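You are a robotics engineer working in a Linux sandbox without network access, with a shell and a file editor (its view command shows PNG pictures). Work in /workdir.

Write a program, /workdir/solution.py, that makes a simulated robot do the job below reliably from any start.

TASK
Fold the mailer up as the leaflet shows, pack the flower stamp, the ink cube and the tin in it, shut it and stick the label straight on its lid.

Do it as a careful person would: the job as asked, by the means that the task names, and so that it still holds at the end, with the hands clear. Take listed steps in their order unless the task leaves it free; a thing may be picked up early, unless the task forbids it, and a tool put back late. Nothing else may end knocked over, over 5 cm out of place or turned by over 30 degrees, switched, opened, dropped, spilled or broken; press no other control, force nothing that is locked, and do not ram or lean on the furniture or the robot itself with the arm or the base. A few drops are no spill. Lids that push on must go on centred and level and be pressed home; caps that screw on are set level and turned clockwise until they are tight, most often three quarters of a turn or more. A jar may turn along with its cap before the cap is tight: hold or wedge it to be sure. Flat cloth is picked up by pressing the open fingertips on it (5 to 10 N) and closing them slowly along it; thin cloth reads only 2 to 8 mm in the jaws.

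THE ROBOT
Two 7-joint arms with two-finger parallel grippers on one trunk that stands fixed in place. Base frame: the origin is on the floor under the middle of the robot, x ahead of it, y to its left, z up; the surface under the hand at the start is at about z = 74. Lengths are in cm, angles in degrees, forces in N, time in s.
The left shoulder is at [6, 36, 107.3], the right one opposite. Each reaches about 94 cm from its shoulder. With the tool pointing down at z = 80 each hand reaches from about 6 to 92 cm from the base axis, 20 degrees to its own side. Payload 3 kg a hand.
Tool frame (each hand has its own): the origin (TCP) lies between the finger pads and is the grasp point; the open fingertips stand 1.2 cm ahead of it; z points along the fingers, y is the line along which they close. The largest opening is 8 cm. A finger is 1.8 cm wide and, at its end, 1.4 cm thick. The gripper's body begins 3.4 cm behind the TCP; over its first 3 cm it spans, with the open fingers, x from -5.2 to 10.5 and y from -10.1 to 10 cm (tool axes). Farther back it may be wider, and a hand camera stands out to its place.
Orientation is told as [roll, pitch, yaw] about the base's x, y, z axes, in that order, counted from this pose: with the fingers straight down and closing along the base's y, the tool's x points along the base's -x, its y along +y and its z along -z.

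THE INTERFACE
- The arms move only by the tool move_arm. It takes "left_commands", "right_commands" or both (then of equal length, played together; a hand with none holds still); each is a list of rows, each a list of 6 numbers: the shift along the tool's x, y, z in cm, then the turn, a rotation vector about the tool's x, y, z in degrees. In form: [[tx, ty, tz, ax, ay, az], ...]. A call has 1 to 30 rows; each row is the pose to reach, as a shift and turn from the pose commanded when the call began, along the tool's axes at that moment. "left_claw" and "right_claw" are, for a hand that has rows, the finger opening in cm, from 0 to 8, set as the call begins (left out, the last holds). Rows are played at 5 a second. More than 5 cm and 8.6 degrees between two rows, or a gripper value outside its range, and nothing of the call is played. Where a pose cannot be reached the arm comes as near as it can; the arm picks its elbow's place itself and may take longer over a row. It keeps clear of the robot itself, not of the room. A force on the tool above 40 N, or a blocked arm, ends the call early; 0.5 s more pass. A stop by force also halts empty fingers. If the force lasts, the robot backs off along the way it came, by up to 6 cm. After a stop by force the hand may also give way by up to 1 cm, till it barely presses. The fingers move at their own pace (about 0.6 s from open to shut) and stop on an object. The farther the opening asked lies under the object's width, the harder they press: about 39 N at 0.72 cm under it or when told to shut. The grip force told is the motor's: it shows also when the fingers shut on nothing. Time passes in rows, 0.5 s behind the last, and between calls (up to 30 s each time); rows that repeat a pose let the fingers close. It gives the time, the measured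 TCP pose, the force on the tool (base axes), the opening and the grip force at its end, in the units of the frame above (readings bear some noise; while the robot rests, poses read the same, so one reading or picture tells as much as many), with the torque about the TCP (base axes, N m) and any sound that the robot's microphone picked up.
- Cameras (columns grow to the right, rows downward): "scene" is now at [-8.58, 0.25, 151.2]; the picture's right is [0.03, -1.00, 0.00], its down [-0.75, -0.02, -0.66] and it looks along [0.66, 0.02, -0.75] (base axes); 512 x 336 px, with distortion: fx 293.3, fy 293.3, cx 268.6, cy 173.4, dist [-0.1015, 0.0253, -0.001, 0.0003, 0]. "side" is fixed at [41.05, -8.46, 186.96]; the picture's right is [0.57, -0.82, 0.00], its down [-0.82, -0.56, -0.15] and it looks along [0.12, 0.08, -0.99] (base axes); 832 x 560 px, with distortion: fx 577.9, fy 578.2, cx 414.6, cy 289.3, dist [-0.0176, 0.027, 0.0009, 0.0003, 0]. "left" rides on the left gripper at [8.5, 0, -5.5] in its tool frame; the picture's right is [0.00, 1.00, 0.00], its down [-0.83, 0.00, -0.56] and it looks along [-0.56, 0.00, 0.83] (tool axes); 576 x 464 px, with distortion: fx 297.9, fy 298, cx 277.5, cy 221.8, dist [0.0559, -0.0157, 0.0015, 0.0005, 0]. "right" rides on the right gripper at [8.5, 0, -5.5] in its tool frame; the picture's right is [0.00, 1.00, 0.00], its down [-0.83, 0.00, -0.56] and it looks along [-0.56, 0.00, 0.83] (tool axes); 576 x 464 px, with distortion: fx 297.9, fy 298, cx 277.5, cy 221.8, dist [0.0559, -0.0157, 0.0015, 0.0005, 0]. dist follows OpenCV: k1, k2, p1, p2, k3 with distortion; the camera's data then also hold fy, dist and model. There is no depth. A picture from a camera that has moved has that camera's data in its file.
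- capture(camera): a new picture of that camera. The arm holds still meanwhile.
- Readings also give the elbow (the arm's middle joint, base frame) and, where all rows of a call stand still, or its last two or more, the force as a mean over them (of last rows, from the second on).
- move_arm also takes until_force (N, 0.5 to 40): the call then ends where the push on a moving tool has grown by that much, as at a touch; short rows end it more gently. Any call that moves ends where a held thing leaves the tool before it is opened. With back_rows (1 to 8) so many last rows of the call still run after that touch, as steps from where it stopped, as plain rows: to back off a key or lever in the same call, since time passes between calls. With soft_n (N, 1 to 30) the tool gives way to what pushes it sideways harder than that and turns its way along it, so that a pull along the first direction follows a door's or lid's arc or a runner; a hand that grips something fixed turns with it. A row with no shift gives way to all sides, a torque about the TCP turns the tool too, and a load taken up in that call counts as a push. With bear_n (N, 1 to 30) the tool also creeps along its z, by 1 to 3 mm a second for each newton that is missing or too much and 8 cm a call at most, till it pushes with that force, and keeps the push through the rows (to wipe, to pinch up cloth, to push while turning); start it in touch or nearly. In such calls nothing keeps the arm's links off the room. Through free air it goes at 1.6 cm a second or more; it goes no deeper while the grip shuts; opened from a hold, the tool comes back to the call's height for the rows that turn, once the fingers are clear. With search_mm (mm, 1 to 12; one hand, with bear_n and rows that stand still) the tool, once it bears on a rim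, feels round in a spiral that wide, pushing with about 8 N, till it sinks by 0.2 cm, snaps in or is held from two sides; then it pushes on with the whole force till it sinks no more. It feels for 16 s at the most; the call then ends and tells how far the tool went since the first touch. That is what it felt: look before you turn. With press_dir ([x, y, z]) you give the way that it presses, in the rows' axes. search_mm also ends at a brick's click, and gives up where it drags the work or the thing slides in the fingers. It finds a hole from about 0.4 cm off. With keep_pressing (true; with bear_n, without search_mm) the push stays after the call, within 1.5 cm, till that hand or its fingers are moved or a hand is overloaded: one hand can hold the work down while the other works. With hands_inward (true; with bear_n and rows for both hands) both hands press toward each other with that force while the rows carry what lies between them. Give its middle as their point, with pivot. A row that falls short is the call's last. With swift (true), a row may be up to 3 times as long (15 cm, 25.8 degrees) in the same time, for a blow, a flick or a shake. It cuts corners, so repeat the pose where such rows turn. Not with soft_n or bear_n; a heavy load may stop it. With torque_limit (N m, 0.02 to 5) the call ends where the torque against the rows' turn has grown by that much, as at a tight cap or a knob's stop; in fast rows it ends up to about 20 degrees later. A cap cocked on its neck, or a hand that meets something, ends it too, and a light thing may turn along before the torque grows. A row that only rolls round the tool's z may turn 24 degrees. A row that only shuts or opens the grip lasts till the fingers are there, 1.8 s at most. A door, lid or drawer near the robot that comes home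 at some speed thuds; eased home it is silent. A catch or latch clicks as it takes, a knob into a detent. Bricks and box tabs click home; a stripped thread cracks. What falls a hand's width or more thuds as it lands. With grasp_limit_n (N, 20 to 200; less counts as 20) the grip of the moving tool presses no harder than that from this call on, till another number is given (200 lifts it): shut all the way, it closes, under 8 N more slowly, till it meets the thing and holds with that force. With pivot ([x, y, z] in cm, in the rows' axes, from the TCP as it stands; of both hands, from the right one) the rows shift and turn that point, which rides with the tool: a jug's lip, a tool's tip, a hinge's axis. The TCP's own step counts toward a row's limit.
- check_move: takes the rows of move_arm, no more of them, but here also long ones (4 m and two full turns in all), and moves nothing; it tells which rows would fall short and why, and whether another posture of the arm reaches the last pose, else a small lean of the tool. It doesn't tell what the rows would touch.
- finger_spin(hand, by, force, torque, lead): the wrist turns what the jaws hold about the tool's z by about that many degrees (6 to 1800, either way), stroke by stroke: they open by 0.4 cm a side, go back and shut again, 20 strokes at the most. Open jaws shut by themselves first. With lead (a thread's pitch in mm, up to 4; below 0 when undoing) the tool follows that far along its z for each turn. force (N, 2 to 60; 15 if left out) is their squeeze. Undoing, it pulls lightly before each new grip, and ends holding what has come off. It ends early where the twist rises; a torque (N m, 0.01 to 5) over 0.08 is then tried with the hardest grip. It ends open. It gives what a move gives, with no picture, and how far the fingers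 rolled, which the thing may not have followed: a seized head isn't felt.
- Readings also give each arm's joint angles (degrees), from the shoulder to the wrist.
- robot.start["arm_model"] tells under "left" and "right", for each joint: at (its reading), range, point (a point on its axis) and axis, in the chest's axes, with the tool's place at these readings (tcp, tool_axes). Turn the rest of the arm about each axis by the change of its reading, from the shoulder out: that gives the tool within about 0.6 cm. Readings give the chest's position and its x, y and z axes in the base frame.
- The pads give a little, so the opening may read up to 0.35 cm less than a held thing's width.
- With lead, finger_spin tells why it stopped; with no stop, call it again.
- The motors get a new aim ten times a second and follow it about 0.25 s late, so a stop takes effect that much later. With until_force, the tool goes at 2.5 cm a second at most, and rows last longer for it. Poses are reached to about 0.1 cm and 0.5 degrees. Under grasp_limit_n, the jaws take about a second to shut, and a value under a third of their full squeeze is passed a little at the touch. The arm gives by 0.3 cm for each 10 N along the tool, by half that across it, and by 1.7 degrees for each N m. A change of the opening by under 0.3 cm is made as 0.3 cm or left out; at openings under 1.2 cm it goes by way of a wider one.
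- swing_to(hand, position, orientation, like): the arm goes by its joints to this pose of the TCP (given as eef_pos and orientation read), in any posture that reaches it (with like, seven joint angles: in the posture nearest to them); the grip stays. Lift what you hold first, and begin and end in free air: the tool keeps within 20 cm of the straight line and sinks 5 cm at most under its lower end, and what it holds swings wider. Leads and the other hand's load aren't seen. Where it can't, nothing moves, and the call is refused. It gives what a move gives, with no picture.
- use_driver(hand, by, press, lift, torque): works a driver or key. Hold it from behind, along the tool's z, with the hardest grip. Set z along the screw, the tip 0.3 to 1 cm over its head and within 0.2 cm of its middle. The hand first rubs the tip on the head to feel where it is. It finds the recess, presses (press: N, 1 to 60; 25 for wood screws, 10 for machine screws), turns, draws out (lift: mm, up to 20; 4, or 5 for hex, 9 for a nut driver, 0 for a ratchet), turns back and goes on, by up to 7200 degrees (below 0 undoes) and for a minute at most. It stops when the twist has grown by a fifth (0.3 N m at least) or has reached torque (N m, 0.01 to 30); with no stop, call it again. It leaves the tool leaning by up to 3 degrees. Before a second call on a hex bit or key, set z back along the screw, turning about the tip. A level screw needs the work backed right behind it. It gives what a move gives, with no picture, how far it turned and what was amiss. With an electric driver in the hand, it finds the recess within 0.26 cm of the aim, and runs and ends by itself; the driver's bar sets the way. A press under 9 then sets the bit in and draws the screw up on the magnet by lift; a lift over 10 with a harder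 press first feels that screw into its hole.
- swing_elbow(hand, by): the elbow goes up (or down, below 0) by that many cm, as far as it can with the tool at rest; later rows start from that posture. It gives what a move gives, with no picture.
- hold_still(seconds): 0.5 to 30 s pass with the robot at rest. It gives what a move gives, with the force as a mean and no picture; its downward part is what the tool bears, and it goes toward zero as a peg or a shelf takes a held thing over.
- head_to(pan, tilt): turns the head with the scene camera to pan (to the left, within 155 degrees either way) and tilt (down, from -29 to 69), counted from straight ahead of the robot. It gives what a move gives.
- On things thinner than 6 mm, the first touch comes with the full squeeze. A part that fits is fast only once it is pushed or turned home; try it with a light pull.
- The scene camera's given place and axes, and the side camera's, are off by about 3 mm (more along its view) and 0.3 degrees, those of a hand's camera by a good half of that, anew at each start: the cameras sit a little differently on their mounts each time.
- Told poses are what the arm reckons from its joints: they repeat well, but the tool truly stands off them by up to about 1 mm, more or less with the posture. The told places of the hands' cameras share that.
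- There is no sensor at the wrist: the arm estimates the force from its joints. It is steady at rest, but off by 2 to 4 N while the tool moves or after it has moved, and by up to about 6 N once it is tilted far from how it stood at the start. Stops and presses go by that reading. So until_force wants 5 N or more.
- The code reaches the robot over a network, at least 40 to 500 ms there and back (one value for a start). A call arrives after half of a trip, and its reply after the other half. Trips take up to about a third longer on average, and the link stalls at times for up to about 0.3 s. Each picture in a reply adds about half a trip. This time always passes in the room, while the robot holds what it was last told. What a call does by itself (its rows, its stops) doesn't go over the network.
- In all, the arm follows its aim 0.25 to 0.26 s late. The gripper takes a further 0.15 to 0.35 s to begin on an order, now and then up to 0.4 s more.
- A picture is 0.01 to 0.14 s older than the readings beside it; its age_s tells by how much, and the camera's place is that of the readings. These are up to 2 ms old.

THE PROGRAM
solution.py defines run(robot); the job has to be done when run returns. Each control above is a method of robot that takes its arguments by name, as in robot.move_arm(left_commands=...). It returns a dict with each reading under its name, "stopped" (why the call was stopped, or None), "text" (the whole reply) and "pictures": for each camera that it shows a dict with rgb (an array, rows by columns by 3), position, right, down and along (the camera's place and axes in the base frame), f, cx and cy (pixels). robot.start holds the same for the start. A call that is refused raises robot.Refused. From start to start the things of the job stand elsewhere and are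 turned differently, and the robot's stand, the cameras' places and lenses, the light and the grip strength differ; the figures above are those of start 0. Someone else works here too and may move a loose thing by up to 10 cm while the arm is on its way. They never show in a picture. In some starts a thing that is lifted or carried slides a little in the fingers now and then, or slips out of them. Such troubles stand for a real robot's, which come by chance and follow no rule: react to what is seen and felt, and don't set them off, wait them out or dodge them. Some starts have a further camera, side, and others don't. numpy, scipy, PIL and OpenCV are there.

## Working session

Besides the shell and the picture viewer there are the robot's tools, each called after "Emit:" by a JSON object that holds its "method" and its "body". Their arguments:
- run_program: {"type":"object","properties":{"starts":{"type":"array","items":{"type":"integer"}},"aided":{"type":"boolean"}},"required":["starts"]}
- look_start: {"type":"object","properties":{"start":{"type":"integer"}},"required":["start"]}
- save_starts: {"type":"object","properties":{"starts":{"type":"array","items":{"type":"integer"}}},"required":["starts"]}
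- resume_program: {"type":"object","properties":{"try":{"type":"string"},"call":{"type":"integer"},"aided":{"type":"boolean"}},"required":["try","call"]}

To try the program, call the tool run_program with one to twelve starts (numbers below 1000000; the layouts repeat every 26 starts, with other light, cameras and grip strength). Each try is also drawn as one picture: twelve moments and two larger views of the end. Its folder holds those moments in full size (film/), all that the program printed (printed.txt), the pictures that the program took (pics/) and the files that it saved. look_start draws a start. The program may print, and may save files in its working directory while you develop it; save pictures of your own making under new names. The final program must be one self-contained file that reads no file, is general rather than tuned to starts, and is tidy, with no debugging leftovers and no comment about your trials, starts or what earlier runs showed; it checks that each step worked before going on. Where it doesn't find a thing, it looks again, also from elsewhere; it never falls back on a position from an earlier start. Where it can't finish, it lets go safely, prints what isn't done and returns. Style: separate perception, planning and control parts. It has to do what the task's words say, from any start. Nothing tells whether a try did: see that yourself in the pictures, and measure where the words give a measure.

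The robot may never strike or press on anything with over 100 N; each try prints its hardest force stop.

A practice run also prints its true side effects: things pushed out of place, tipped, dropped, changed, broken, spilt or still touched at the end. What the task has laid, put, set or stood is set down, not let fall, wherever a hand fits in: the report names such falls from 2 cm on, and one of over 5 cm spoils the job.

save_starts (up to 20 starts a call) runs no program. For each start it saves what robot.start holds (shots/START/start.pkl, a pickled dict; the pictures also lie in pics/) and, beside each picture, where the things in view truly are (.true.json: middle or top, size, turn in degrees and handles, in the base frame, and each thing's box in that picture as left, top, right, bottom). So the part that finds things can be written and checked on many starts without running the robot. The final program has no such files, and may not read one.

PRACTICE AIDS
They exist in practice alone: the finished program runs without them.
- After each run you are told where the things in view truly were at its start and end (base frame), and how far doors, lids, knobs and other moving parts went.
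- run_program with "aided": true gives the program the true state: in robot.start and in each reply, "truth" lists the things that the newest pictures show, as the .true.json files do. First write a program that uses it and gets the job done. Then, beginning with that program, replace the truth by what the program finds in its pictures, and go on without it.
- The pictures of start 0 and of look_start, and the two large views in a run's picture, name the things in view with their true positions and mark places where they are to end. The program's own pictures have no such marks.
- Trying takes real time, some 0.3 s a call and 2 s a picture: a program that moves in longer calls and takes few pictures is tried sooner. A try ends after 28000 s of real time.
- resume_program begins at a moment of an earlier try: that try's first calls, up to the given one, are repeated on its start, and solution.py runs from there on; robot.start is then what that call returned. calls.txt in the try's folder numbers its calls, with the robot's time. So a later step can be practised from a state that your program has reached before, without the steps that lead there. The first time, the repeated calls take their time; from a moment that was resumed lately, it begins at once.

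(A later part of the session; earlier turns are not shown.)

Emit:
{"method": "run_program", "body": {"starts": [0,22,18,6,3], "aided": true}}

```text
start 0: the program ran to its end; ended at 106 s after 48 calls; force stops 3, the hardest at 40 N; side effects: none; picture: runs/056_start0/film.png
truly, at the start (base frame, cm): mailer middle [57.5, -1.6, 74.1], turned -125.0 degrees; flower stamp middle [47.2, 45.4, 75.8], turned 29.0 degrees; mailer inside top [57.8, -1.8, 74.2], turned -125.0 degrees; ink cube middle [50.6, 37.9, 75.8], turned 19.0 degrees; tin middle [54.1, 30.3, 75.7], turned 25.0 degrees; label middle [63.3, -33.8, 81.5], turned -69.0 degrees; mailer right outer wall middle [50.8, -11.2, 74.1], turned to -0.0 degrees (shut 90.0, open 0.0); mailer right back ear middle [58.5, -15.6, 74.1], turned to 0.0 degrees (shut 90.0, open 0.0); mailer right wall top middle [48.9, -13.9, 74.1], turned to 0.0 degrees (shut 90.0, open 0.0); mailer right inner wall middle [47.1, -16.6, 74.1], turned to 0.0 degrees (shut 90.0, open 0.0); mailer back wall middle [64.9, -6.7, 74.1], turned to -0.0 degrees (shut 90.0, open 0.0); mailer right front ear middle [44.0, -5.6, 74.1], turned to -0.0 degrees (shut 90.0, open 0.0); mailer right lid wing middle [66.5, -20.1, 74.1], turned to 0.0 degrees (shut 90.0, open 0.0); project board middle [50.6, 37.9, 74.4], turned 25.0 degrees; mailer front wall middle [50.2, 3.5, 74.1], turned to 0.0 degrees (shut 90.0, open 0.0); mailer lid middle [72.1, -11.7, 74.1], turned to 0.0 degrees (shut 90.0, open 0.0)
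truly, at the end (base frame, cm): mailer middle [57.9, -2.0, 74.1], turned -125.0 degrees; flower stamp middle [47.2, 45.4, 75.8], turned 29.0 degrees; mailer inside top [58.2, -2.2, 74.2], turned -125.0 degrees; ink cube middle [50.6, 37.9, 75.8], turned 19.0 degrees; tin middle [54.1, 30.3, 75.7], turned 25.0 degrees; label middle [63.3, -33.8, 81.5], turned -69.0 degrees; label feeder middle [67.3, -32.2, 77.7], turned -69.0 degrees; project board middle [50.6, 37.9, 74.4], turned 25.0 degrees; mailer right lid wing middle [66.7, -20.6, 74.1], turned to 0.0 degrees (shut 90.0, open 0.0); mailer left front ear middle [57.1, 12.1, 74.1], turned to 0.1 degrees (shut 90.0, open 0.0); mailer right back ear middle [58.7, -16.0, 74.1], turned to 0.0 degrees (shut 90.0, open 0.0); mailer right inner wall middle [47.3, -16.9, 74.1], turned to -0.0 degrees (shut 90.0, open 0.0); mailer right wall top middle [49.2, -14.2, 74.1], turned to -0.0 degrees (shut 90.0, open 0.0); mailer left inner wall middle [68.5, 13.0, 74.1], turned to -0.0 degrees (shut 90.0, open 0.0); mailer left wall top middle [66.6, 10.3, 74.1], turned to -0.0 degrees (shut 90.0, open 0.0); mailer right outer wall middle [51.1, -11.5, 74.1], turned to 0.0 degrees (shut 90.0, open 0.0)
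truly, parts that move: mailer right outer wall turns from 90 (shut) to 0 (open) degrees: -0 at the start, -0 to -0 on the way, 0 at the end; mailer right back ear turns from 90 (shut) to 0 (open) degrees: 0 at the start, 0 to 0 on the way, 0 at the end; mailer right wall top turns from 90 (shut) to 0 (open) degrees: 0 at the start, 0 to 0 on the way, -0 at the end; mailer right inner wall turns from 90 (shut) to 0 (open) degrees: 0 at the start, 0 to 0 on the way, -0 at the end; mailer back wall turns from 90 (shut) to 0 (open) degrees: -0 at the start, -0 to 0.1 on the way, -0 at the end; mailer right front ear turns from 90 (shut) to 0 (open) degrees: -0 at the start, -0 to -0 on the way, -0 at the end; mailer right lid wing turns from 90 (shut) to 0 (open) degrees: 0 at the start, 0 to 0 on the way, 0 at the end; mailer front wall turns from 90 (shut) to 0 (open) degrees: 0 at the start, 0 to 0.8 on the way, 0.3 at the end

start 22: the program ran to its end; ended at 113 s after 59 calls; force stops 3, the hardest at 40 N; side effects: none; picture: runs/056_start22/film.png
truly, at the start (base frame, cm): mailer middle [56.2, -0.7, 74.1], turned -118.0 degrees; flower stamp middle [47.9, 22.8, 75.9], turned 90.0 degrees; mailer inside top [56.6, -0.9, 74.2], turned -118.0 degrees; ink cube middle [56.2, 22.2, 75.9], turned 80.0 degrees; tin middle [64.5, 21.6, 76.0], turned 86.0 degrees; label middle [72.1, -39.9, 81.5], turned -57.0 degrees; project board middle [56.2, 22.2, 74.6], turned 86.0 degrees; mailer left inner wall middle [64.8, 15.5, 74.1], turned to 0.0 degrees (shut 90.0, open 0.0); mailer left front ear middle [53.6, 13.1, 74.1], turned to -0.0 degrees (shut 90.0, open 0.0); mailer left wall top middle [63.3, 12.6, 74.1], turned to 0.0 degrees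 (shut 90.0, open 0.0); mailer right back ear middle [58.9, -14.5, 74.1], turned to -0.0 degrees (shut 90.0, open 0.0); mailer left outer wall middle [61.7, 9.7, 74.1], turned to -0.1 degrees (shut 90.0, open 0.0); mailer right inner wall middle [47.7, -16.9, 74.1], turned to 0.0 degrees (shut 90.0, open 0.0); mailer right lid wing middle [67.4, -18.0, 74.1], turned to -0.0 degrees (shut 90.0, open 0.0); mailer right wall top middle [49.2, -14.0, 74.1], turned to 0.0 degrees (shut 90.0, open 0.0); mailer right outer wall middle [50.8, -11.0, 74.1], turned to -0.0 degrees (shut 90.0, open 0.0)
truly, at the end (base frame, cm): mailer middle [56.7, -0.9, 74.1], turned -118.0 degrees; flower stamp middle [49.4, 26.1, 75.8], turned 91.0 degrees; mailer inside top [57.0, -1.1, 74.2], turned -118.0 degrees; ink cube middle [57.7, 25.7, 75.8], turned 81.0 degrees; tin middle [65.9, 25.2, 75.7], turned 87.0 degrees; label middle [72.1, -39.9, 81.5], turned -57.0 degrees; project board middle [57.7, 25.7, 74.4], turned 87.0 degrees; mailer left front ear middle [54.2, 12.9, 74.5], turned to -0.0 degrees (shut 90.0, open 0.0); mailer right inner wall middle [48.0, -17.0, 74.1], turned to -0.0 degrees (shut 90.0, open 0.0); mailer right back ear middle [59.2, -14.7, 74.1], turned to 0.0 degrees (shut 90.0, open 0.0); mailer left inner wall middle [65.4, 15.2, 74.1], turned to -0.1 degrees (shut 90.0, open 0.0); mailer right lid wing middle [67.6, -18.3, 74.1], turned to 0.0 degrees (shut 90.0, open 0.0); mailer right wall top middle [49.5, -14.1, 74.1], turned to -0.0 degrees (shut 90.0, open 0.0); label feeder middle [75.8, -37.6, 77.7], turned -57.0 degrees; mailer left wall top middle [63.8, 12.3, 74.1], turned to -0.1 degrees (shut 90.0, open 0.0); mailer right outer wall middle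 [51.1, -11.2, 74.1], turned to 0.0 degrees (shut 90.0, open 0.0)
truly, parts that move: mailer left inner wall turns from 90 (shut) to 0 (open) degrees: 0 at the start, -0.1 to 0.1 on the way, -0.1 at the end; mailer left front ear turns from 90 (shut) to 0 (open) degrees: -0 at the start, -0 to -0 on the way, -0 at the end; mailer left wall top turns from 90 (shut) to 0 (open) degrees: 0 at the start, -0.1 to 0 on the way, -0.1 at the end; mailer right back ear turns from 90 (shut) to 0 (open) degrees: -0 at the start, -0 to -0 on the way, 0 at the end; mailer left outer wall turns from 90 (shut) to 0 (open) degrees: -0.1 at the start, -0.1 to 0.1 on the way, 0.1 at the end; mailer right inner wall turns from 90 (shut) to 0 (open) degrees: 0 at the start, 0 to 0 on the way, -0 at the end; mailer right lid wing turns from 90 (shut) to 0 (open) degrees: -0 at the start, -0 to -0 on the way, 0 at the end; mailer right wall top turns from 90 (shut) to 0 (open) degrees: 0 at the start, 0 to 0 on the way, -0 at the end

start 18: the program ran to its end; ended at 115 s after 56 calls; force stops 3, the hardest at 40 N; side effects: none; picture: runs/056_start18/film.png
truly, at the start (base frame, cm): mailer middle [47.8, 5.1, 74.1], turned -96.0 degrees; flower stamp middle [50.2, 29.5, 76.0], turned 127.0 degrees; mailer inside top [48.2, 5.1, 74.2], turned -96.0 degrees; ink cube middle [57.2, 34.0, 75.9], turned 117.0 degrees; tin middle [64.2, 38.5, 75.8], turned 123.0 degrees; label middle [59.1, -28.0, 81.5], turned -71.0 degrees; mailer right lid wing middle [64.6, -6.7, 74.1], turned to -0.0 degrees (shut 90.0, open 0.0); label feeder middle [63.2, -26.6, 77.7], turned -71.0 degrees; mailer right back ear middle [55.4, -6.7, 74.1], turned to -0.0 degrees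 (shut 90.0, open 0.0); mailer lid middle [65.5, 3.3, 74.1], turned to -0.0 degrees (shut 90.0, open 0.0); mailer tuck flap middle [73.9, 2.4, 74.1], turned to 0.0 degrees (shut 90.0, open 0.0); mailer back wall middle [56.7, 4.2, 74.1], turned to 0.0 degrees (shut 90.0, open 0.0); mailer right wall top middle [46.2, -9.8, 74.1], turned to 0.0 degrees (shut 90.0, open 0.0); mailer right outer wall middle [46.6, -6.5, 74.1], turned to -0.0 degrees (shut 90.0, open 0.0); mailer right inner wall middle [45.9, -13.1, 74.1], turned to 0.0 degrees (shut 90.0, open 0.0); project board middle [57.2, 34.0, 74.6], turned 123.0 degrees
truly, at the end (base frame, cm): mailer middle [47.8, 5.1, 74.1], turned -96.0 degrees; flower stamp middle [50.4, 33.1, 75.8], turned 127.0 degrees; mailer inside top [48.2, 5.0, 74.2], turned -96.0 degrees; ink cube middle [57.3, 37.7, 75.8], turned 117.0 degrees; tin middle [64.2, 42.3, 75.7], turned 123.0 degrees; label middle [59.1, -28.0, 81.5], turned -71.0 degrees; project board middle [57.3, 37.7, 74.4], turned 123.0 degrees; label feeder middle [63.2, -26.6, 77.7], turned -71.0 degrees; mailer right inner wall middle [46.0, -13.2, 74.1], turned to -0.0 degrees (shut 90.0, open 0.0); mailer left inner wall middle [49.7, 23.3, 74.1], turned to -0.1 degrees (shut 90.0, open 0.0); mailer right wall top middle [46.3, -9.9, 74.1], turned to -0.0 degrees (shut 90.0, open 0.0); mailer left wall top middle [49.3, 20.0, 74.1], turned to -0.1 degrees (shut 90.0, open 0.0); mailer right outer wall middle [46.6, -6.6, 74.1], turned to 0.0 degrees (shut 90.0, open 0.0); mailer left outer wall middle [49.0, 16.7, 74.1], turned to 0.1 degrees (shut 90.0, open 0.0); mailer right back ear middle [55.5, -6.7, 74.1], turned to 0.0 degrees (shut 90.0, open 0.0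); mailer left front ear middle [40.2, 16.8, 74.1], turned to -0.0 degrees (shut 90.0, open 0.0)
truly, parts that move: mailer right lid wing turns from 90 (shut) to 0 (open) degrees: -0 at the start, -0 to -0 on the way, -0 at the end; mailer right back ear turns from 90 (shut) to 0 (open) degrees: -0 at the start, -0 to -0 on the way, 0 at the end; mailer lid turns from 90 (shut) to 0 (open) degrees: -0 at the start, -0 to -0 on the way, 0 at the end; mailer tuck flap turns from 90 (shut) to 0 (open) degrees: 0 at the start, 0 to 0 on the way, 0 at the end; mailer back wall turns from 90 (shut) to 0 (open) degrees: 0 at the start, 0 to 0 on the way, -0 at the end; mailer right wall top turns from 90 (shut) to 0 (open) degrees: 0 at the start, 0 to 0 on the way, -0 at the end; mailer right outer wall turns from 90 (shut) to 0 (open) degrees: -0 at the start, -0 to -0 on the way, 0 at the end; mailer right inner wall turns from 90 (shut) to 0 (open) degrees: 0 at the start, 0 to 0 on the way, -0 at the end

start 6: the program ran to its end; ended at 177 s after 68 calls; force stops 0; side effects: none; picture: runs/056_start6/film.png
truly, at the start (base frame, cm): mailer middle [49.6, 0.3, 74.1], turned -91.0 degrees; flower stamp middle [62.3, 33.1, 75.8], turned -138.0 degrees; mailer inside top [50.0, 0.3, 74.2], turned -91.0 degrees; ink cube middle [57.2, 39.7, 75.8], turned -148.0 degrees; tin middle [52.1, 46.2, 75.7], turned -142.0 degrees; label middle [63.3, -27.2, 81.5], turned -63.0 degrees; mailer front wall middle [40.7, 0.5, 74.1], turned to 0.0 degrees (shut 90.0, open 0.0); mailer right front ear middle [40.7, -10.5, 74.1], turned to -0.0 degrees (shut 90.0, open 0.0); mailer right outer wall middle [49.4, -11.4, 74.1], turned to -0.0 degrees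 (shut 90.0, open 0.0); mailer right wall top middle [49.4, -14.7, 74.1], turned to 0.0 degrees (shut 90.0, open 0.0); project board middle [57.2, 39.7, 74.4], turned -142.0 degrees; mailer right inner wall middle [49.3, -18.0, 74.1], turned to 0.0 degrees (shut 90.0, open 0.0); mailer left front ear middle [41.0, 11.4, 74.1], turned to -0.0 degrees (shut 90.0, open 0.0); mailer right back ear middle [58.2, -10.7, 74.1], turned to 0.0 degrees (shut 90.0, open 0.0); mailer back wall middle [58.6, 0.2, 74.1], turned to -0.0 degrees (shut 90.0, open 0.0); mailer left outer wall middle [49.8, 12.0, 74.1], turned to -0.0 degrees (shut 90.0, open 0.0)
truly, at the end (base frame, cm): mailer middle [47.3, -2.2, 74.1], turned -89.0 degrees; flower stamp middle [62.3, 33.1, 75.8], turned -138.0 degrees; mailer inside top [47.7, -2.2, 74.2], turned -89.0 degrees; ink cube middle [57.2, 39.7, 75.8], turned -148.0 degrees; tin middle [52.1, 46.2, 75.7], turned -142.0 degrees; label middle [63.3, -27.2, 81.5], turned -63.0 degrees; mailer right inner wall middle [47.7, -20.5, 74.1], turned to -0.0 degrees (shut 90.0, open 0.0); mailer right wall top middle [47.6, -17.2, 74.1], turned to 0.0 degrees (shut 90.0, open 0.0); mailer right outer wall middle [47.6, -13.9, 74.1], turned to -0.0 degrees (shut 90.0, open 0.0); mailer right front ear middle [41.3, -13.2, 77.0], turned to -1.0 degrees (shut 90.0, open 0.0); mailer right back ear middle [54.1, -13.0, 77.0], turned to -1.2 degrees (shut 90.0, open 0.0); mailer right lid wing middle [55.9, -12.1, 85.9], turned to 0.1 degrees (shut 90.0, open 0.0); mailer front wall middle [41.1, -2.3, 77.1], turned to 83.6 degrees (shut 90.0, open 0.0); mailer back wall middle [53.8, -2.1, 77.1], turned to 77.6 degrees (shut 90.0, open 0.0); label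 feeder middle [67.1, -25.3, 77.7], turned -63.0 degrees; mailer lid middle [55.7, -2.0, 85.8], turned to 0.3 degrees (shut 90.0, open 0.0)
truly, parts that move: mailer front wall turns from 90 (shut) to 0 (open) degrees: 0 at the start, 0 to 142.8 on the way, 83.6 at the end; mailer right front ear turns from 90 (shut) to 0 (open) degrees: -0 at the start, -5.9 to -0 on the way, -1 at the end; mailer right outer wall turns from 90 (shut) to 0 (open) degrees: -0 at the start, -0 to 0.2 on the way, -0 at the end; mailer right wall top turns from 90 (shut) to 0 (open) degrees: 0 at the start, 0 to 0 on the way, 0 at the end; mailer right inner wall turns from 90 (shut) to 0 (open) degrees: 0 at the start, 0 to 0 on the way, -0 at the end; mailer left front ear turns from 90 (shut) to 0 (open) degrees: -0 at the start, -5.9 to -0 on the way, -1 at the end; mailer right back ear turns from 90 (shut) to 0 (open) degrees: 0 at the start, -2.4 to 0.1 on the way, -1.2 at the end; mailer back wall turns from 90 (shut) to 0 (open) degrees: -0 at the start, -0.1 to 139.4 on the way, 77.6 at the end

start 3: the program ran to its end; ended at 101 s after 42 calls; force stops 1, the hardest at 40 N; side effects: kit box front is still touched; picture: runs/056_start3/film.png
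truly, at the start (base frame, cm): mailer middle [59.7, -8.3, 74.1], turned -177.0 degrees; flower stamp middle [48.1, 26.5, 75.8], turned 51.0 degrees; mailer inside top [59.7, -8.7, 74.2], turned -177.0 degrees; ink cube middle [54.2, 20.8, 75.8], turned 41.0 degrees; tin middle [60.3, 15.2, 75.7], turned 47.0 degrees; label middle [59.7, -48.0, 81.5], turned -90.0 degrees; mailer right back ear middle [49.2, -17.6, 74.1], turned to 0.0 degrees (shut 90.0, open 0.0); mailer right lid wing middle [50.4, -26.7, 74.1], turned to 0.0 degrees (shut 90.0, open 0.0); mailer right outer wall middle [48.0, -8.8, 74.1], turned to -0.0 degrees (shut 90.0, open 0.0); mailer right wall top middle [44.7, -9.0, 74.1], turned to 0.0 degrees (shut 90.0, open 0.0); mailer back wall middle [60.1, -17.2, 74.1], turned to -0.0 degrees (shut 90.0, open 0.0); mailer right inner wall middle [41.4, -9.1, 74.1], turned to 0.0 degrees (shut 90.0, open 0.0); mailer lid middle [60.5, -26.0, 74.1], turned to 0.0 degrees (shut 90.0, open 0.0); project board middle [54.2, 20.8, 74.4], turned 47.0 degrees; mailer right front ear middle [48.4, 0.0, 74.1], turned to -0.0 degrees (shut 90.0, open 0.0); mailer tuck flap middle [60.9, -34.6, 74.1], turned to -0.0 degrees (shut 90.0, open 0.0)
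truly, at the end (base frame, cm): mailer middle [45.8, -9.7, 74.1], turned -90.0 degrees; flower stamp middle [48.1, 26.5, 75.8], turned 51.0 degrees; mailer inside top [46.2, -9.7, 74.2], turned -90.0 degrees; ink cube middle [54.2, 20.8, 75.8], turned 41.0 degrees; tin middle [60.3, 15.2, 75.7], turned 47.0 degrees; label middle [59.7, -48.0, 81.5], turned -90.0 degrees; mailer front wall middle [39.9, -9.6, 77.2], turned to 87.9 degrees (shut 90.0, open 0.0); mailer right front ear middle [39.8, -20.6, 77.1], turned to 0.0 degrees (shut 90.0, open 0.0); mailer right outer wall middle [45.7, -21.4, 74.1], turned to 0.1 degrees (shut 90.0, open 0.0); mailer right wall top middle [45.7, -24.7, 74.1], turned to 0.0 degrees (shut 90.0, open 0.0); mailer back wall middle [53.8, -9.7, 76.4], turned to 47.4 degrees (shut 90.0, open 0.0); mailer right back ear middle [53.6, -20.7, 76.3], turned to 0.3 degrees (shut 90.0, open 0.0); mailer right inner wall middle [45.7, -28.0, 74.1], turned to 0.0 degrees (shut 90.0, open 0.0); mailer left front ear middle [39.9, 1.3, 77.1], turned to 0.0 degrees (shut 90.0, open 0.0); mailer left outer wall middle [45.9, 2.0, 74.1], turned to 0.5 degrees (shut 90.0, open 0.0); mailer lid middle [59.8, -9.8, 82.9], turned to -0.2 degrees (shut 90.0, open 0.0)
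truly, parts that move: mailer right back ear turns from 90 (shut) to 0 (open) degrees: 0 at the start, 0 to 0.3 on the way, 0.3 at the end; mailer right lid wing turns from 90 (shut) to 0 (open) degrees: 0 at the start, 0 to 0 on the way, 0 at the end; mailer right outer wall turns from 90 (shut) to 0 (open) degrees: -0 at the start, -0 to 0.2 on the way, 0.1 at the end; mailer right wall top turns from 90 (shut) to 0 (open) degrees: 0 at the start, 0 to 0 on the way, 0 at the end; mailer back wall turns from 90 (shut) to 0 (open) degrees: -0 at the start, -0.2 to 107.2 on the way, 47.4 at the end; mailer right inner wall turns from 90 (shut) to 0 (open) degrees: 0 at the start, 0 to 0 on the way, 0 at the end; mailer lid turns from 90 (shut) to 0 (open) degrees: 0 at the start, -0.2 to 6 on the way, -0.2 at the end; mailer right front ear turns from 90 (shut) to 0 (open) degrees: -0 at the start, -0 to -0 on the way, 0 at the end
```

```bash
cd /workdir; W=200 ./S 56 "." 0 | head -60; W=200 ./S 56 "." 6 | head -70
```

```text
--- 0
== survey call 0
 look 3 err [0.07 0.14] 0.5 
correction [0.48 0.4 0.37] [-0.06 0.49 0.04]
== clear_board call 6
== raise_front call 6
7 to front: (57.5,-1.6,0.1 -125 0) 
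 >> 29.6 ['stopped in row 8 (left hand): the force on the tool passed its limit at 40 N 
 misfits [94.4, 94.4]
 look 5 err [0.09 0.15] 0.5 F=0/-99
38 to front: (57.5,-1.6,0.1 -125 0) , -0.30 push -1.6, -0.05 push -0.3, 0.20 push 6.7, 0.35 push 10.9, 0.50 push 14.4
66 edge beyond 0.15 floor 0.03: (57.6,-1.6,0.1 -125 0) | l p=[-5. -12.95 1.27] F=[0.3 -16.8 9.4] H=26
 >> 67.3 ['stopped in row 3 (right hand): the force on the tool passed its limit at 40 N 
 misfits [93.4, 93.5]
 look 6 err [0.06 0.17] -0.1 F=1/-0
77 to front: (57.8,-1.9,0.1 -125 0) , -0.30 push 1.4
 >> 97.8 ['stopped in row 4 (left hand): the force on the tool passed its limit at 40 N 
 misfits [94.6, 94.6]
 look 7 err [0.03 0.1 ] -0.1 F=0/-0
['run', '<module>', 'raise_front', " raise Trouble('the front wall did not rise')", '<run_path>.Trouble: the front wall did not rise'] [[6, 2, 3, 133, 0, 44, -24], [13, 1, -7, 135, 0, 43, -139]]
== end call 48
--- 6
== survey call 0
 look 3 err [0.01 0.01] 0.0 
correction [-0.11 -0.35 -0.38] [0.01 -0.12 0.21]
== clear_board call 6
== raise_front call 6
5 to front: (49.6,0.3,0.1 -91 0) , -0.30 push -0.4, -0.05 push 2.2, 0.20 push 3.8, 0.45 push 9.4, 0.60 push 11.7
33 edge beyond 0.25 floor -0.10: (49.7,0.3,0.1 -91 0) | r p=[5.14 -12.81 1.1 ] F=[2.1 -12. 3.8] H=26
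36 36: (50.0,0.3,0.1 -90 0) F=32 | r p=[5.19 -11.57 4.43] F=[4.5 -11.9 4.1] H=26
39 64: (50.0,0.3,0.1 -90 0) F=63 | r p=[5.22 -9.2 6.07] F=[-1.7 -4.8 2.1] H=26
41 behind: (50.0,0.3,0.1 -90 0) F=30 | r p=[5.1 -13.22 1.98] F=[1.6 -1.3 1. ] H=27
48 front over: (50.0,0.3,0.1 -90 0) F=103 | r p=[5.39 -5.45 5.42] F=[2.4 -3.9 0.4] H=26
57 front up: (50.0,0.4,0.1 -90 0) 
 misfits [66.3, 66.3]
 look 5 err [0.12 -0. ] 0.2 F=54/103
== place_blank call 26
57 to pinch: (50.0,0.4,0.1 -90 0) 
66 pinched: (48.7,0.4,0.1 -90 0) F=77 | r p=[4.96 -5.52 5.61] F=[1.7 4.5 11.6] w=0.45
70 placed: (46.3,-2.2,0.1 -90 0) F=88 | r p=[4.89 -5.7 5.77] F=[-2.1 0.7 16.4] w=0.17
74 pinched again: (48.7,-2.3,0.1 -90 0) F=62 | r p=[4.99 -5.64 5.44] F=[-0.4 0.7 9.8] w=0.84
82 pressed: (48.0,-2.4,0.1 -91 0) F=75
84 half: (49.3,-2.4,4.2 -91 39) F=56 B=37 lid=2 | r p=[4.92 -0.75 13.94] F=[-3.2 3.4 -5.2] w=0.24 H=12
94 over: (54.9,-2.7,5.9 -88 95) F=39 B=95 Lo=2 | r p=[5.28 13.6 16.2 ] F=[7.4 -0.8 11.9] w=0.35 H=13
99 unpressed: (53.5,-2.4,6.1 -89 64) F=51 B=62
102 down: (46.5,-2.2,0.1 -90 0) F=89 B=42
105 open: (47.2,-2.2,0.1 -89 0) F=57 B=42
106 free: (47.2,-2.2,0.1 -89 0) F=57 B=42
 misfits [59.1]
 look 6 err [0.06 0.15] -0.1 F=55/57 B=42/42 lid=5/-0
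== first_half call 46
118 to deep front: (47.3,-2.2,0.1 -89 0) F=57 B=42
133 deep front: (47.4,-2.2,0.1 -89 0) F=143 B=42 Lfe=-6 Rfe=-6 | r p=[4.07 -6.78 4.78] F=[1.7 -1.5 3.8] w=7.98 H=27
136 front done: (47.4,-2.2,0.1 -89 0) F=84 B=42
136 to deep back: (47.4,-2.2,0.1 -89 0) F=84 B=42
146 behind: (47.4,-2.2,0.1 -89 0) F=84 lid=4 | r p=[2.91 9.32 21.79] F=[-1.2 0.8 -1. ] H=29
148 B88: (47.4,-2.2,0.1 -89 0) B=82 | r p=[2.87 8.31 6.31] F=[-1.1 1.2 0.1] H=27
149 B120: (47.4,-2.2,0.1 -89 0) B=114 | r p=[2.88 4.87 6.26] F=[-0.6 1.8 0. ] H=26
157 deep back: (47.3,-2.2,0.1 -89 0) F=84 B=139 lid=2 Lbe=-2 Rbe=-2 | r p=[2.85 2.74 4.92] F=[0.9 0.4 2.1] H=27
159 back done: (47.3,-2.2,0.1 -89 0) B=78
165 away: (47.3,-2.2,0.1 -89 0) F=84 B=78
 misfits [61.4]
 look 7 err [0.06 0.09] 0.1 F=85/84 B=78/78 lid=1/0
== left_half call 66
['run', '<module>', 'left_half', 'hold_flap', 'press_down', " raise Trouble(f'the {hand} hand felt nothing under it')", '<run_path>.Trouble: the right hand felt nothing under it'] [[3, -10, 9, 148, 2,
== end call 68
```

```bash
cd /workdir && ./T 56 3 28; W=160 ./S 56 "squeeze|edge" 22 18 | cut -c1-220
```

```text
--- 56/3
== clear_board call 6
== raise_front call 6
7 to front: (59.7,-8.3,0.1 -177 0) 
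 squeeze -0.30 push 0.7
 squeeze -0.05 push 2.8
 squeeze 0.20 push 3.2
 squeeze 0.45 push 6.9
 squeeze 0.60 push 11.1
31 edge beyond 0.25 floor -0.10: (59.8,-8.3,0.1 -177 0) | l p=[2.92 -12.72 1.12] F=[1.2 -11.5 4.9] w=0.0 H=25
34 36: (59.9,-8.4,0.1 -177 0) F=33 | l p=[2.87 -11.65 4.53] F=[-1. -14. 5.4] w=0.0 H=27
37 64: (59.9,-8.4,0.1 -177 0) F=63 | l p=[2.84 -9.52 6.46] F=[-0.4 -6.2 10.5] w=0.0 H=27
40 behind: (59.9,-8.4,0.1 -177 0) F=30 | l p=[2.9 -13.05 1.87] F=[-0.3 -0.9 0.3] w=0.0 H=28
46 front over: (59.9,-8.4,0.1 -177 0) F=104 | l p=[3. -5.69 5.43] F=[0.5 -2.9 0.8] w=0.0 H=27
53 front up: (59.8,-8.4,0.1 -177 0) F=58
 misfits [60.2, 60.1]
 look 5 err [0.06 -0.15] -0.3 F=57/58
== place_blank call 26
53 to pinch: (59.8,-8.4,0.1 -177 0) F=58
62 pinched: (59.8,-5.6,0.1 -177 0) F=90 | r p=[4.9 -5.87 5.26] F=[-2.2 1. 4.8] w=0.16
67 placed: (45.1,-9.5,0.1 -90 0) F=90 | r p=[5. -5.81 5.27] F=[-0.3 -1.1 10.4] w=0.16
70 pinched again: (47.2,-9.8,0.1 -91 0) F=72 | r p=[4.95 -5.47 5.56] F=[-0.6 3.1 12.7] w=0.6
81 pressed: (45.9,-9.7,0.1 -91 0) F=87
83 half: (47.4,-9.8,4.6 -90 41) F=61 B=35 lid=6 | r p=[5.02 -0.84 14.2 ] F=[0.4 -3. -1.1] w=0.16 H=12
92 over: (53.7,-9.9,5.7 -90 107) F=16 B=107 | r p=[5.18 13.56 16.14] F=[0.3 -1.8 3.7] w=0.16 H=11
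97 unpressed: (51.8,-9.9,6.2 -90 74) F=40 B=72
 >> 100.6 ['stopped in row 13 (right hand): the force on the tool passed its limit at 40 N (the readings are from after the stop); the commanded pose is now the measured one']
['run', '<module>', 'place_blank', 'crease_back', 'go', 'go', 'move', '_play', " raise Trouble('a move was cut short')", '<run_path>.Trouble: a move was cut short'] [[7, -6, 14, 144, 2, 42, -160], [-26, 23, 47, 160, -8, -3, -64]]
== end call 42
--- 22
 s -0.30 push 1.3, -0.05 push 1.9, 0.20 push 9.4, 0.35 push 12.0
57 edge beyond 0.00 floor -0.00: (56.3,-0.7,0.1 -118 0) | l p=[-5.07 -12.97 1.23] F=[0.2 -11.5 5.7] H=27
 >> 59.5 ['stopped in row 9 (right hand): the force on the tool passed its limit at 40 N 
 >> 81.9 ['stopped in row 7 (left hand): the force on the tool passed its limit at 40 N 
 >> 105.5 ['stopped in row 6 (left hand): the force on the tool passed its limit at 40 N 
['run', '<module>', 'raise_front', " raise Trouble('the front wall did not rise')", '<run_path>.Trouble: the front wall did not rise'] [[6, 1, 2, 134, 0, 44, -1
--- 18
 s -0.30 push 1.6
 >> 55.5 ['stopped in row 3 (left hand): the force on the tool passed its limit at 40 N 
 >> 80.9 ['stopped in row 3 (left hand): the force on the tool passed its limit at 40 N 
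 >> 106.6 ['stopped in row 3 (left hand): the force on the tool passed its limit at 40 N 
['run', '<module>', 'raise_front', " raise Trouble('the front wall did not rise')", '<run_path>.Trouble: the front wall did not rise'] [[-14, -12, 17, 150, 5, 4
```

```bash
cd /workdir && grep -n -A32 "def lift_edge" tmp/src_052/e_job.py; grep -n -A8 "def touch_down" tmp/src_052/c_ctrl.py; ls runs/056_start0; sed -n 1,30p runs/056_start0/calls.txt | cut -c1-250
```

```text
101:    def lift_edge(self, hand, on_edge, length, inward):
102-        """Lifts a flat panel by pushing on its edge, as a fingernail would, and tips it over its crease.
103-        on_edge(out, height) puts the fingertip that far from the crease and that high over the table."""
104-        floor = (self.box.inverse() @ self.arms.touch_down(hand)).p[2] - TIP
105-        self.go(hand, on_edge(length + 0.8, floor + 0.04))
106-        if not self.go(hand, on_edge(length - 1.0, floor + 0.04), step=0.1, until_force=6):
107-            raise Trouble("a panel's edge was not felt")
108-        beyond = (self.here(hand).p - on_edge(length, 0).p) @ inward
109-        self.trace(f'edge beyond {beyond:.2f} floor {floor:.2f}', hand)  #DEV
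110-
111-        def lifted(angle):
112-            a = np.radians(angle)
113-            radius = length - np.interp(angle, [0, 20, 40, 70, 100, 130], [0.45, 0.45, 0.2, 0.05, 1.1, 1.3])
114-            return on_edge(radius * np.cos(a) - beyond, floor - 0.06 + radius * np.sin(a))
115-
116-        clear = lifted(0).shifted(-0.6 * inward)
117-        self.go(hand, clear, clear, lifted(0), lifted(0), lifted(0), *[lifted(a) for a in steps(0, 36, 4)])
118-        self.trace('36', hand)  #DEV
119-        return lifted
120-
121-    def lift_front(self):
122-        """Lifts the front wall off the table by its edge while the other hand holds the base down."""
123-        arms = self.arms
124-        worker = 'right' if self.box.R[1, 1] > -0.05 else 'left'
125-        holder = OTHER[worker]
126-        outward, ahead, _ = self.box.R.T @ (OUTWARD[worker] * Y)
127-        x = 5.0 * np.sign(outward) if abs(outward) > 0.5 else -3.0 * np.sign(self.box.R[0, 0])
128-        hold = standing(tool((x - 4.5 * outward, 3.4, 0), Y, (-14 * outward, 30), at=(FINGER, 0, TIP)), 0, CARD + 1)
129-
130-        def on_edge(out, height):
131-            lean = np.interp(out, [1.0, 4.0], [17, 0]) * vec(outward, min(1.3 * ahead, 0))
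132-            pose = tool((x, -DEPTH - out, height), -Y, lean, at=(-FINGER, 0, TIP))
133-            return pose.shifted(-THICK * abs(np.sin(np.radians(lean[0]))) * Z)
113:    def touch_down(self, hand):
114-        """From a centimetre over a surface, lowers the hand ever more slowly till it touches."""
115-        drops = [0.3, 0.5, 0.65, *np.arange(0.75, 1.4, 0.04)]
116-        if not self.go(hand, *[self.aim[hand].shifted(-drop * Z) for drop in drops], until_force=5):
117-            raise Trouble(f'the {hand} hand felt nothing under it')
118-        return self.pose(hand)
119-
120-    def bear(self, hand, force, rows, **options):
121-        """Pushes straight down with that force for so many rows."""
calls.txt
film
film.png
log.txt
pics
printed.txt
solution.py
v01_scene.pkl
v02_left.pkl
v03_right.pkl
v04_scene.pkl
v05_scene.pkl
v06_scene.pkl
v07_scene.pkl
1 3.3 s move_arm
2 3.7 s capture
3 7.3 s move_arm
4 7.7 s capture
5 8.4 s capture
6 9.4 s capture
7 13.3 s move_arm
8 16.4 s move_arm
9 20.4 s move_arm
10 21.9 s move_arm
11 25.8 s move_arm
12 27.3 s move_arm
13 29.6 s move_arm
14 30.8 s move_arm
15 34.0 s move_arm
16 35.3 s move_arm
17 38.3 s move_arm
18 38.7 s capture
19 41.0 s move_arm
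20 44.1 s move_arm
21 48.7 s move_arm
22 50.2 s move_arm
23 53.9 s move_arm
24 55.5 s move_arm
25 58.2 s move_arm
26 60.3 s move_arm
27 62.5 s move_arm
28 64.2 s move_arm
29 65.9 s move_arm
30 67.3 s move_arm
```

```bash
cd /workdir && for r in 049 050 051 052 053 054 055; do for d in runs/${r}_*; do echo "$d: $(grep -E 'edge|squeeze|>>' $d/log.txt | sed -E 's/ q=.*//; s/\(the read.*//; s/  +/ /g' | cut -c1-150 | head -6 | tr '\n' ';' | cut -c1-420)"; done; done 2>/dev/null | tail -34
```

```text
runs/049_start25: 19 edge: (50.1,-3.6,0.1 -84 0) | r p=[ 4.94 -13.47 1.25] F=[-0.5 -1. 0.4] w=0.0; >> 20.0 ['stopped in row 4 (right hand): the force on the tool passed its limit at 40 N ;['line 842, in run', 'e 1, in <module>', 'line 429, in lift_front', 'line 403, in lift_edge', 'line 370, in go', 'line 256, in go', 'line 226, in move;
runs/050_start25: 20 edge beyond 0.01 floor 0.03: (50.1,-3.6,0.1 -84 0) | r p=[ 5. -12.86 1.28] F=[-0.9 -0.2 -2.4] w=0.0;218 edge beyond 0.17 floor 0.04: f~30 b~85 (44.8,-5.2,0.1 -89 0) Lbe=88 | l p=[-22.58 -1.02 1.31] F=[-2.4 -0.2 -0.4] w=0.0; >> 269.6 ['heard: click, click'];280 squeezed: f~31 b~87 (44.8,-5.2,0.2 -89 0) Lo=90 Lt=90 Li=90 Lbe=90 | l p=[-8.29 -0.9 2.96] F=[-3.9 0.1 12.2] w=0.6; >> 350.8 ['stopped in row 12 (right hand
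runs/051_start25:  >> 448.3 ['stopped in row 5 (left hand): the force on the tool passed its limit at 40 N ;
runs/052_start0: 28 edge beyond -0.16 floor 0.04: (57.5,-1.6,0.1 -125 0) | l p=[ -4.98 -13.03 1.34] F=[ 0.2 -1.8 0.5] w=0.0 H=28;256 edge beyond 0.13 floor 0.04: f~87 b~81 (47.7,-2.9,0.1 -89 0) Lfe=90 | l p=[-22.62 -0.95 1.28] F=[-0.8 0. -1.3] w=0.0 H=27; >> 309.9 ['stopped in row 1 (left hand): the held thing left the tool; the commanded pose is now the measured one']; >> 322.1 ['heard: click, click'];327 squeezed: f~87 b~87 (47.9,-
runs/052_start1: 27 edge beyond -0.01 floor 0.04: (60.9,-3.3,0.1 -19 0) | r p=[ -2.99 -12.88 1.27] F=[-0.8 -1.1 -0.1] w=0.0 H=26; >> 40.0 ['stopped in row 2 (right hand): the force on the tool passed its limit at 40 N ;
runs/052_start14: 24 edge beyond -0.16 floor 0.05: (44.8,-5.2,0.1 -59 0) | r p=[ 5.02 -13.03 1.27] F=[-0.4 -1. 0.9] w=0.0 H=26; >> 25.7 ['stopped in row 4 (right hand): the force on the tool passed its limit at 40 N ;['line 1385, in run', 'e 1, in <module>', 'line 821, in lift_front', 'line 798, in lift_edge', 'line 734, in go', 'line 572, in go', 'line 540, in mov;
runs/052_start18:  >> 54.5 ['stopped in row 30 (right hand): the force on the tool passed its limit at 40 N ;
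runs/052_start22: 26 edge beyond -0.14 floor 0.03: (56.2,-0.7,0.1 -118 0) | l p=[ -5.04 -13.01 1.28] F=[-0.6 -1.3 0.5] w=0.0 H=28; >> 220.6 ['stopped in row 2 (left hand): the force on the tool passed its limit at 40 N ;['line 1385, in run', 'e 1, in <module>', 'line 1353, in left_half', 'line 1348, in side', 'line 1015, in lift_flap', 'line 788, in lift_edge', ' rais;
runs/052_start25: 25 edge beyond -0.16 floor 0.03: (50.1,-3.6,0.1 -84 0) | r p=[ 5.01 -13.03 1.27] F=[-1.8 -1.3 -0.7] w=0.0 H=28;225 edge beyond 0.48 floor 0.07: f~83 b~85 (47.8,-3.0,0.1 -88 0) Lfe=90 | l p=[-22.27 -1.01 1.3 ] F=[-1.2 0. -0.2] w=0.0 H=28; >> 226.4 ['stopped in row 4 (left hand): the force on the tool passed its limit at 40 N ;['line 1385, in run', 'e 1, in <module>', 'line 1353, in left_half', 'line 1348, in side', 'l
runs/052_start6:  >> 47.9 ['stopped in row 21 (right hand): the force on the tool passed its limit at 40 N ;
runs/052_start7: 25 edge beyond -0.31 floor 0.01: (40.9,0.2,0.1 -105 0) | l p=[ -4.98 -13.18 1.22] F=[ 0.2 -0.9 -1.4] w=0.0 H=28; >> 50.9 ['right hand out of reach, approached as far as the arm can: row 7 (row 7: joint 2, 4 at its end (1 is at the shoulder); short by 4.2 cm and ;
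runs/053_start0: 30 edge beyond -0.19 floor 0.06: (57.5,-1.6,0.1 -125 0) | l p=[ -4.96 -13.06 1.24] F=[ 2. -2.5 3.3] w=0.0 H=27; >> 33.3 ['stopped in row 3 (left hand): the force on the tool passed its limit at 40 N ;['line 1404, in run', 'e 1, in <module>', 'line 843, in lift_front', 'line 804, in lift_edge', 'line 735, in go', 'line 573, in go', 'line 541, in mov;
runs/053_start1: 27 edge beyond -0.02 floor 0.05: (60.9,-3.3,0.1 -19 0) | r p=[ -2.97 -12.89 1.25] F=[-1.5 -1.2 -0.1] w=0.0 H=26; squeeze 0.15 push 6.7 idle -2.7; squeeze 0.35 push 11.6 idle -2.7; squeeze 0.54 push 15.2 idle -2.7; squeeze 0.67 push 16.8 idle -2.7; squeeze 0.78 push 18.9 idle -2.7;
runs/053_start10: 25 edge beyond 0.00 floor 0.05: (54.7,5.3,0.1 -77 0) | r p=[ 5.01 -12.87 1.3 ] F=[-0.3 -2.5 0.3] w=0.0 H=28; squeeze 0.15 push 4.9 idle -1.3; squeeze 0.35 push 11.0 idle -1.3; squeeze 0.55 push 15.6 idle -1.3; squeeze 0.75 push 17.9 idle -1.3; squeeze 0.92 push 22.4 idle -1.3;
runs/053_start13: 28 edge beyond 0.15 floor 0.02: (44.7,11.9,0.1 -105 0) | l p=[ -5. -12.72 1.26] F=[0. 1.1 2. ] w=0.0 H=28; >> 30.4 ['stopped in row 2 (left hand): the force on the tool passed its limit at 40 N ;['line 1404, in run', 'e 1, in <module>', 'line 843, in lift_front', 'line 804, in lift_edge', 'line 735, in go', 'line 573, in go', 'line 541, in mov;
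runs/053_start14: 24 edge beyond -0.17 floor 0.04: (44.8,-5.2,0.1 -59 0) | r p=[ 5.04 -13.04 1.28] F=[-0.5 -1. 1.4] w=0.0 H=27; >> 26.1 ['stopped in row 2 (right hand): the force on the tool passed its limit at 40 N ;['line 1404, in run', 'e 1, in <module>', 'line 843, in lift_front', 'line 804, in lift_edge', 'line 735, in go', 'line 573, in go', 'line 541, in mov;
runs/053_start2: 27 edge beyond 0.02 floor 0.00: (51.3,3.3,0.1 -80 0) | r p=[ 5. -12.85 1.21] F=[ 0.2 -2.1 -0.4] w=0.0 H=27; squeeze 0.15 push 4.8 idle -1.2; squeeze 0.35 push 11.0 idle -1.2; squeeze 0.45 push 13.4 idle -1.2; squeeze 0.52 push 13.2 idle -1.2; squeeze 0.59 push 16.6 idle -1.2;
runs/053_start25: 24 edge beyond -0.22 floor 0.04: (50.1,-3.6,0.1 -84 0) | r p=[ 5.04 -13.09 1.29] F=[ 0.4 -2. -2.5] w=0.0 H=26; squeeze 0.15 push 3.3 idle -0.3; squeeze 0.35 push 7.0 idle -0.3; squeeze 0.55 push 11.7 idle -0.3; squeeze 0.75 push 14.3 idle -0.3; squeeze 0.95 push 17.1 idle -0.3;
runs/053_start3: 24 edge beyond -0.55 floor -0.06: (59.7,-8.3,0.1 -177 0) | l p=[ 2.97 -13.42 1.14] F=[-0.3 1.1 1.9] w=0.0 H=26; squeeze 0.15 push 3.7 idle -2.6; squeeze 0.35 push 3.8 idle -2.6; squeeze 0.55 push 3.6 idle -2.6; squeeze 0.75 push 4.4 idle -2.6; squeeze 0.95 push 8.9 idle -2.6;
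runs/053_start4: 29 edge beyond -0.05 floor -0.01: (54.6,-9.7,0.1 -95 0) | l p=[ -4.9 -12.92 1.2 ] F=[-1.1 -1.9 0.8] w=0.0 H=28; squeeze 0.15 push 5.8 idle -1.5; squeeze 0.33 push 9.5 idle -1.5; squeeze 0.46 push 11.9 idle -1.5; squeeze 0.55 push 14.5 idle -1.5; squeeze 0.60 push 14.3 idle -1.5;
runs/053_start5: 24 edge beyond -0.21 floor 0.02: (54.8,-21.5,0.1 -13 0) | r p=[ -3.04 -13.08 1.3 ] F=[-0.2 -0.1 -0.8] w=0.0 H=28; squeeze 0.15 push 7.8 idle -3.0; squeeze 0.30 push 11.3 idle -3.0; squeeze 0.40 push 14.0 idle -3.0; squeeze 0.46 push 16.4 idle -3.0;94 edge beyond 0.45 floor 0.00: f~58 b~0 (46.1,-10.7,0.1 -89 0) | l p=[-22.3 -1.05 1.23] F=[ 0. 1.4 -1.2] w=0.0 H=26;
runs/053_start7: 26 edge beyond -0.12 floor -0.01: (41.0,0.2,0.1 -105 0) | l p=[ -5.01 -12.99 1.25] F=[-0.2 -1.3 -0.1] w=0.0 H=26; >> 28.3 ['stopped in row 3 (left hand): the force on the tool passed its limit at 40 N ;['line 1404, in run', 'e 1, in <module>', 'line 843, in lift_front', 'line 804, in lift_edge', 'line 735, in go', 'line 573, in go', 'line 541, in mov;
runs/053_start8: 24 edge beyond 0.11 floor 0.09: (49.5,-3.4,0.1 -72 0) | r p=[ 5.06 -12.76 1.3 ] F=[ 0.8 -0.1 0.4] w=0.0 H=27; squeeze 0.15 push 4.4 idle -1.0; squeeze 0.35 push 10.5 idle -1.0; squeeze 0.55 push 13.7 idle -1.0; squeeze 0.75 push 18.0 idle -1.0; >> 31.2 ['stopped in row 3 (right hand): the force on the tool passed its limit at 40 N ;
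runs/054_start12:  >> 21.4 ['stopped in row 29 (right hand): the force on the tool passed its limit at 40 N ;
runs/054_start18:  >> 29.9 ['stopped in row 8 (right hand): the force on the tool passed its limit at 40 N ;
runs/054_start19:  >> 28.1 ['stopped in row 12 (right hand): the force on the tool passed its limit at 40 N ;
runs/054_start22:  >> 27.7 ['stopped in row 8 (right hand): the force on the tool passed its limit at 40 N ;
runs/054_start3:  >> 18.2 ['stopped in row 13 (right hand): the force on the tool passed its limit at 40 N ;
runs/054_start6:  >> 15.5 ['stopped in row 8 (right hand): the force on the tool passed its limit at 40 N ;
runs/055_start4:  >> 47.1 ['stopped in row 6 (right hand): the force on the tool passed its limit at 40 N ; >> 62.6 ['stopped in row 3 (right hand): the force on the tool passed its limit at 40 N ; >> 64.5 ['stopped in row 6 (right hand): the force on the tool passed its limit at 40 N ; >> 79.4 ['stopped in row 2 (right hand): the force on the tool passed its limit at 40 N ; >> 91.8 ['stopped in row 2 (right hand): the force on the t
```

```bash
cd /workdir && tail -3 runs/056_start6/log.txt | cut -c1-500; tail -4 runs/056_start6/calls.txt; cat runs/056_start6/printed.txt | head; grep -E "edge|s " runs/056_start6/log.txt | tail -3; grep -E "q=" runs/056_start6/log.txt | sed -E 's/:.*q=/ q=/' | tail -12
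```

```text
== left_half call 66
['line 1474, in run', 'e 1, in <module>', 'line 1441, in left_half', 'line 984, in hold_flap', 'line 634, in press_down', "    raise Trouble(f'the {hand} hand felt nothing under it')", '<run_path>.Trouble: the right hand felt nothing under it'] [[3, -10, 9, 148, 2, 41, -78], [-20, 30, 29, 146, -30, 4, -55]]
== end call 68
65 167.6 s move_arm
66 167.7 s capture
67 172.3 s move_arm
68 176.9 s move_arm
   misfits [66.3, 66.3]
   misfits [59.1]
   misfits [61.4]
41 behind q=[ 44  23   1 146  -2   9  48]
48 front over q=[  5  25  31 143  15   4  18]
66 pinched q=[ 31  20   8 142 -11  16 -40]
70 placed q=[ 28  17   8 146 -11  15 -42]
74 pinched again q=[ -6  24  39 152   3  -2 -64]
84 half q=[-29  19  59 139   9  32 -67]
94 over q=[-16  45  44  93   0  74 -60]
133 deep front q=[ -89  -29  137  141   75   24 -109]
146 behind q=[ -12   64   64   70  -21  109 -131]
148 B88 q=[ -11   74   57   73  -28   97 -134]
149 B120 q=[ -22   60   60  105  -41   67 -124]
157 deep back q=[ -24   51   57  121  -59   47 -109]
```

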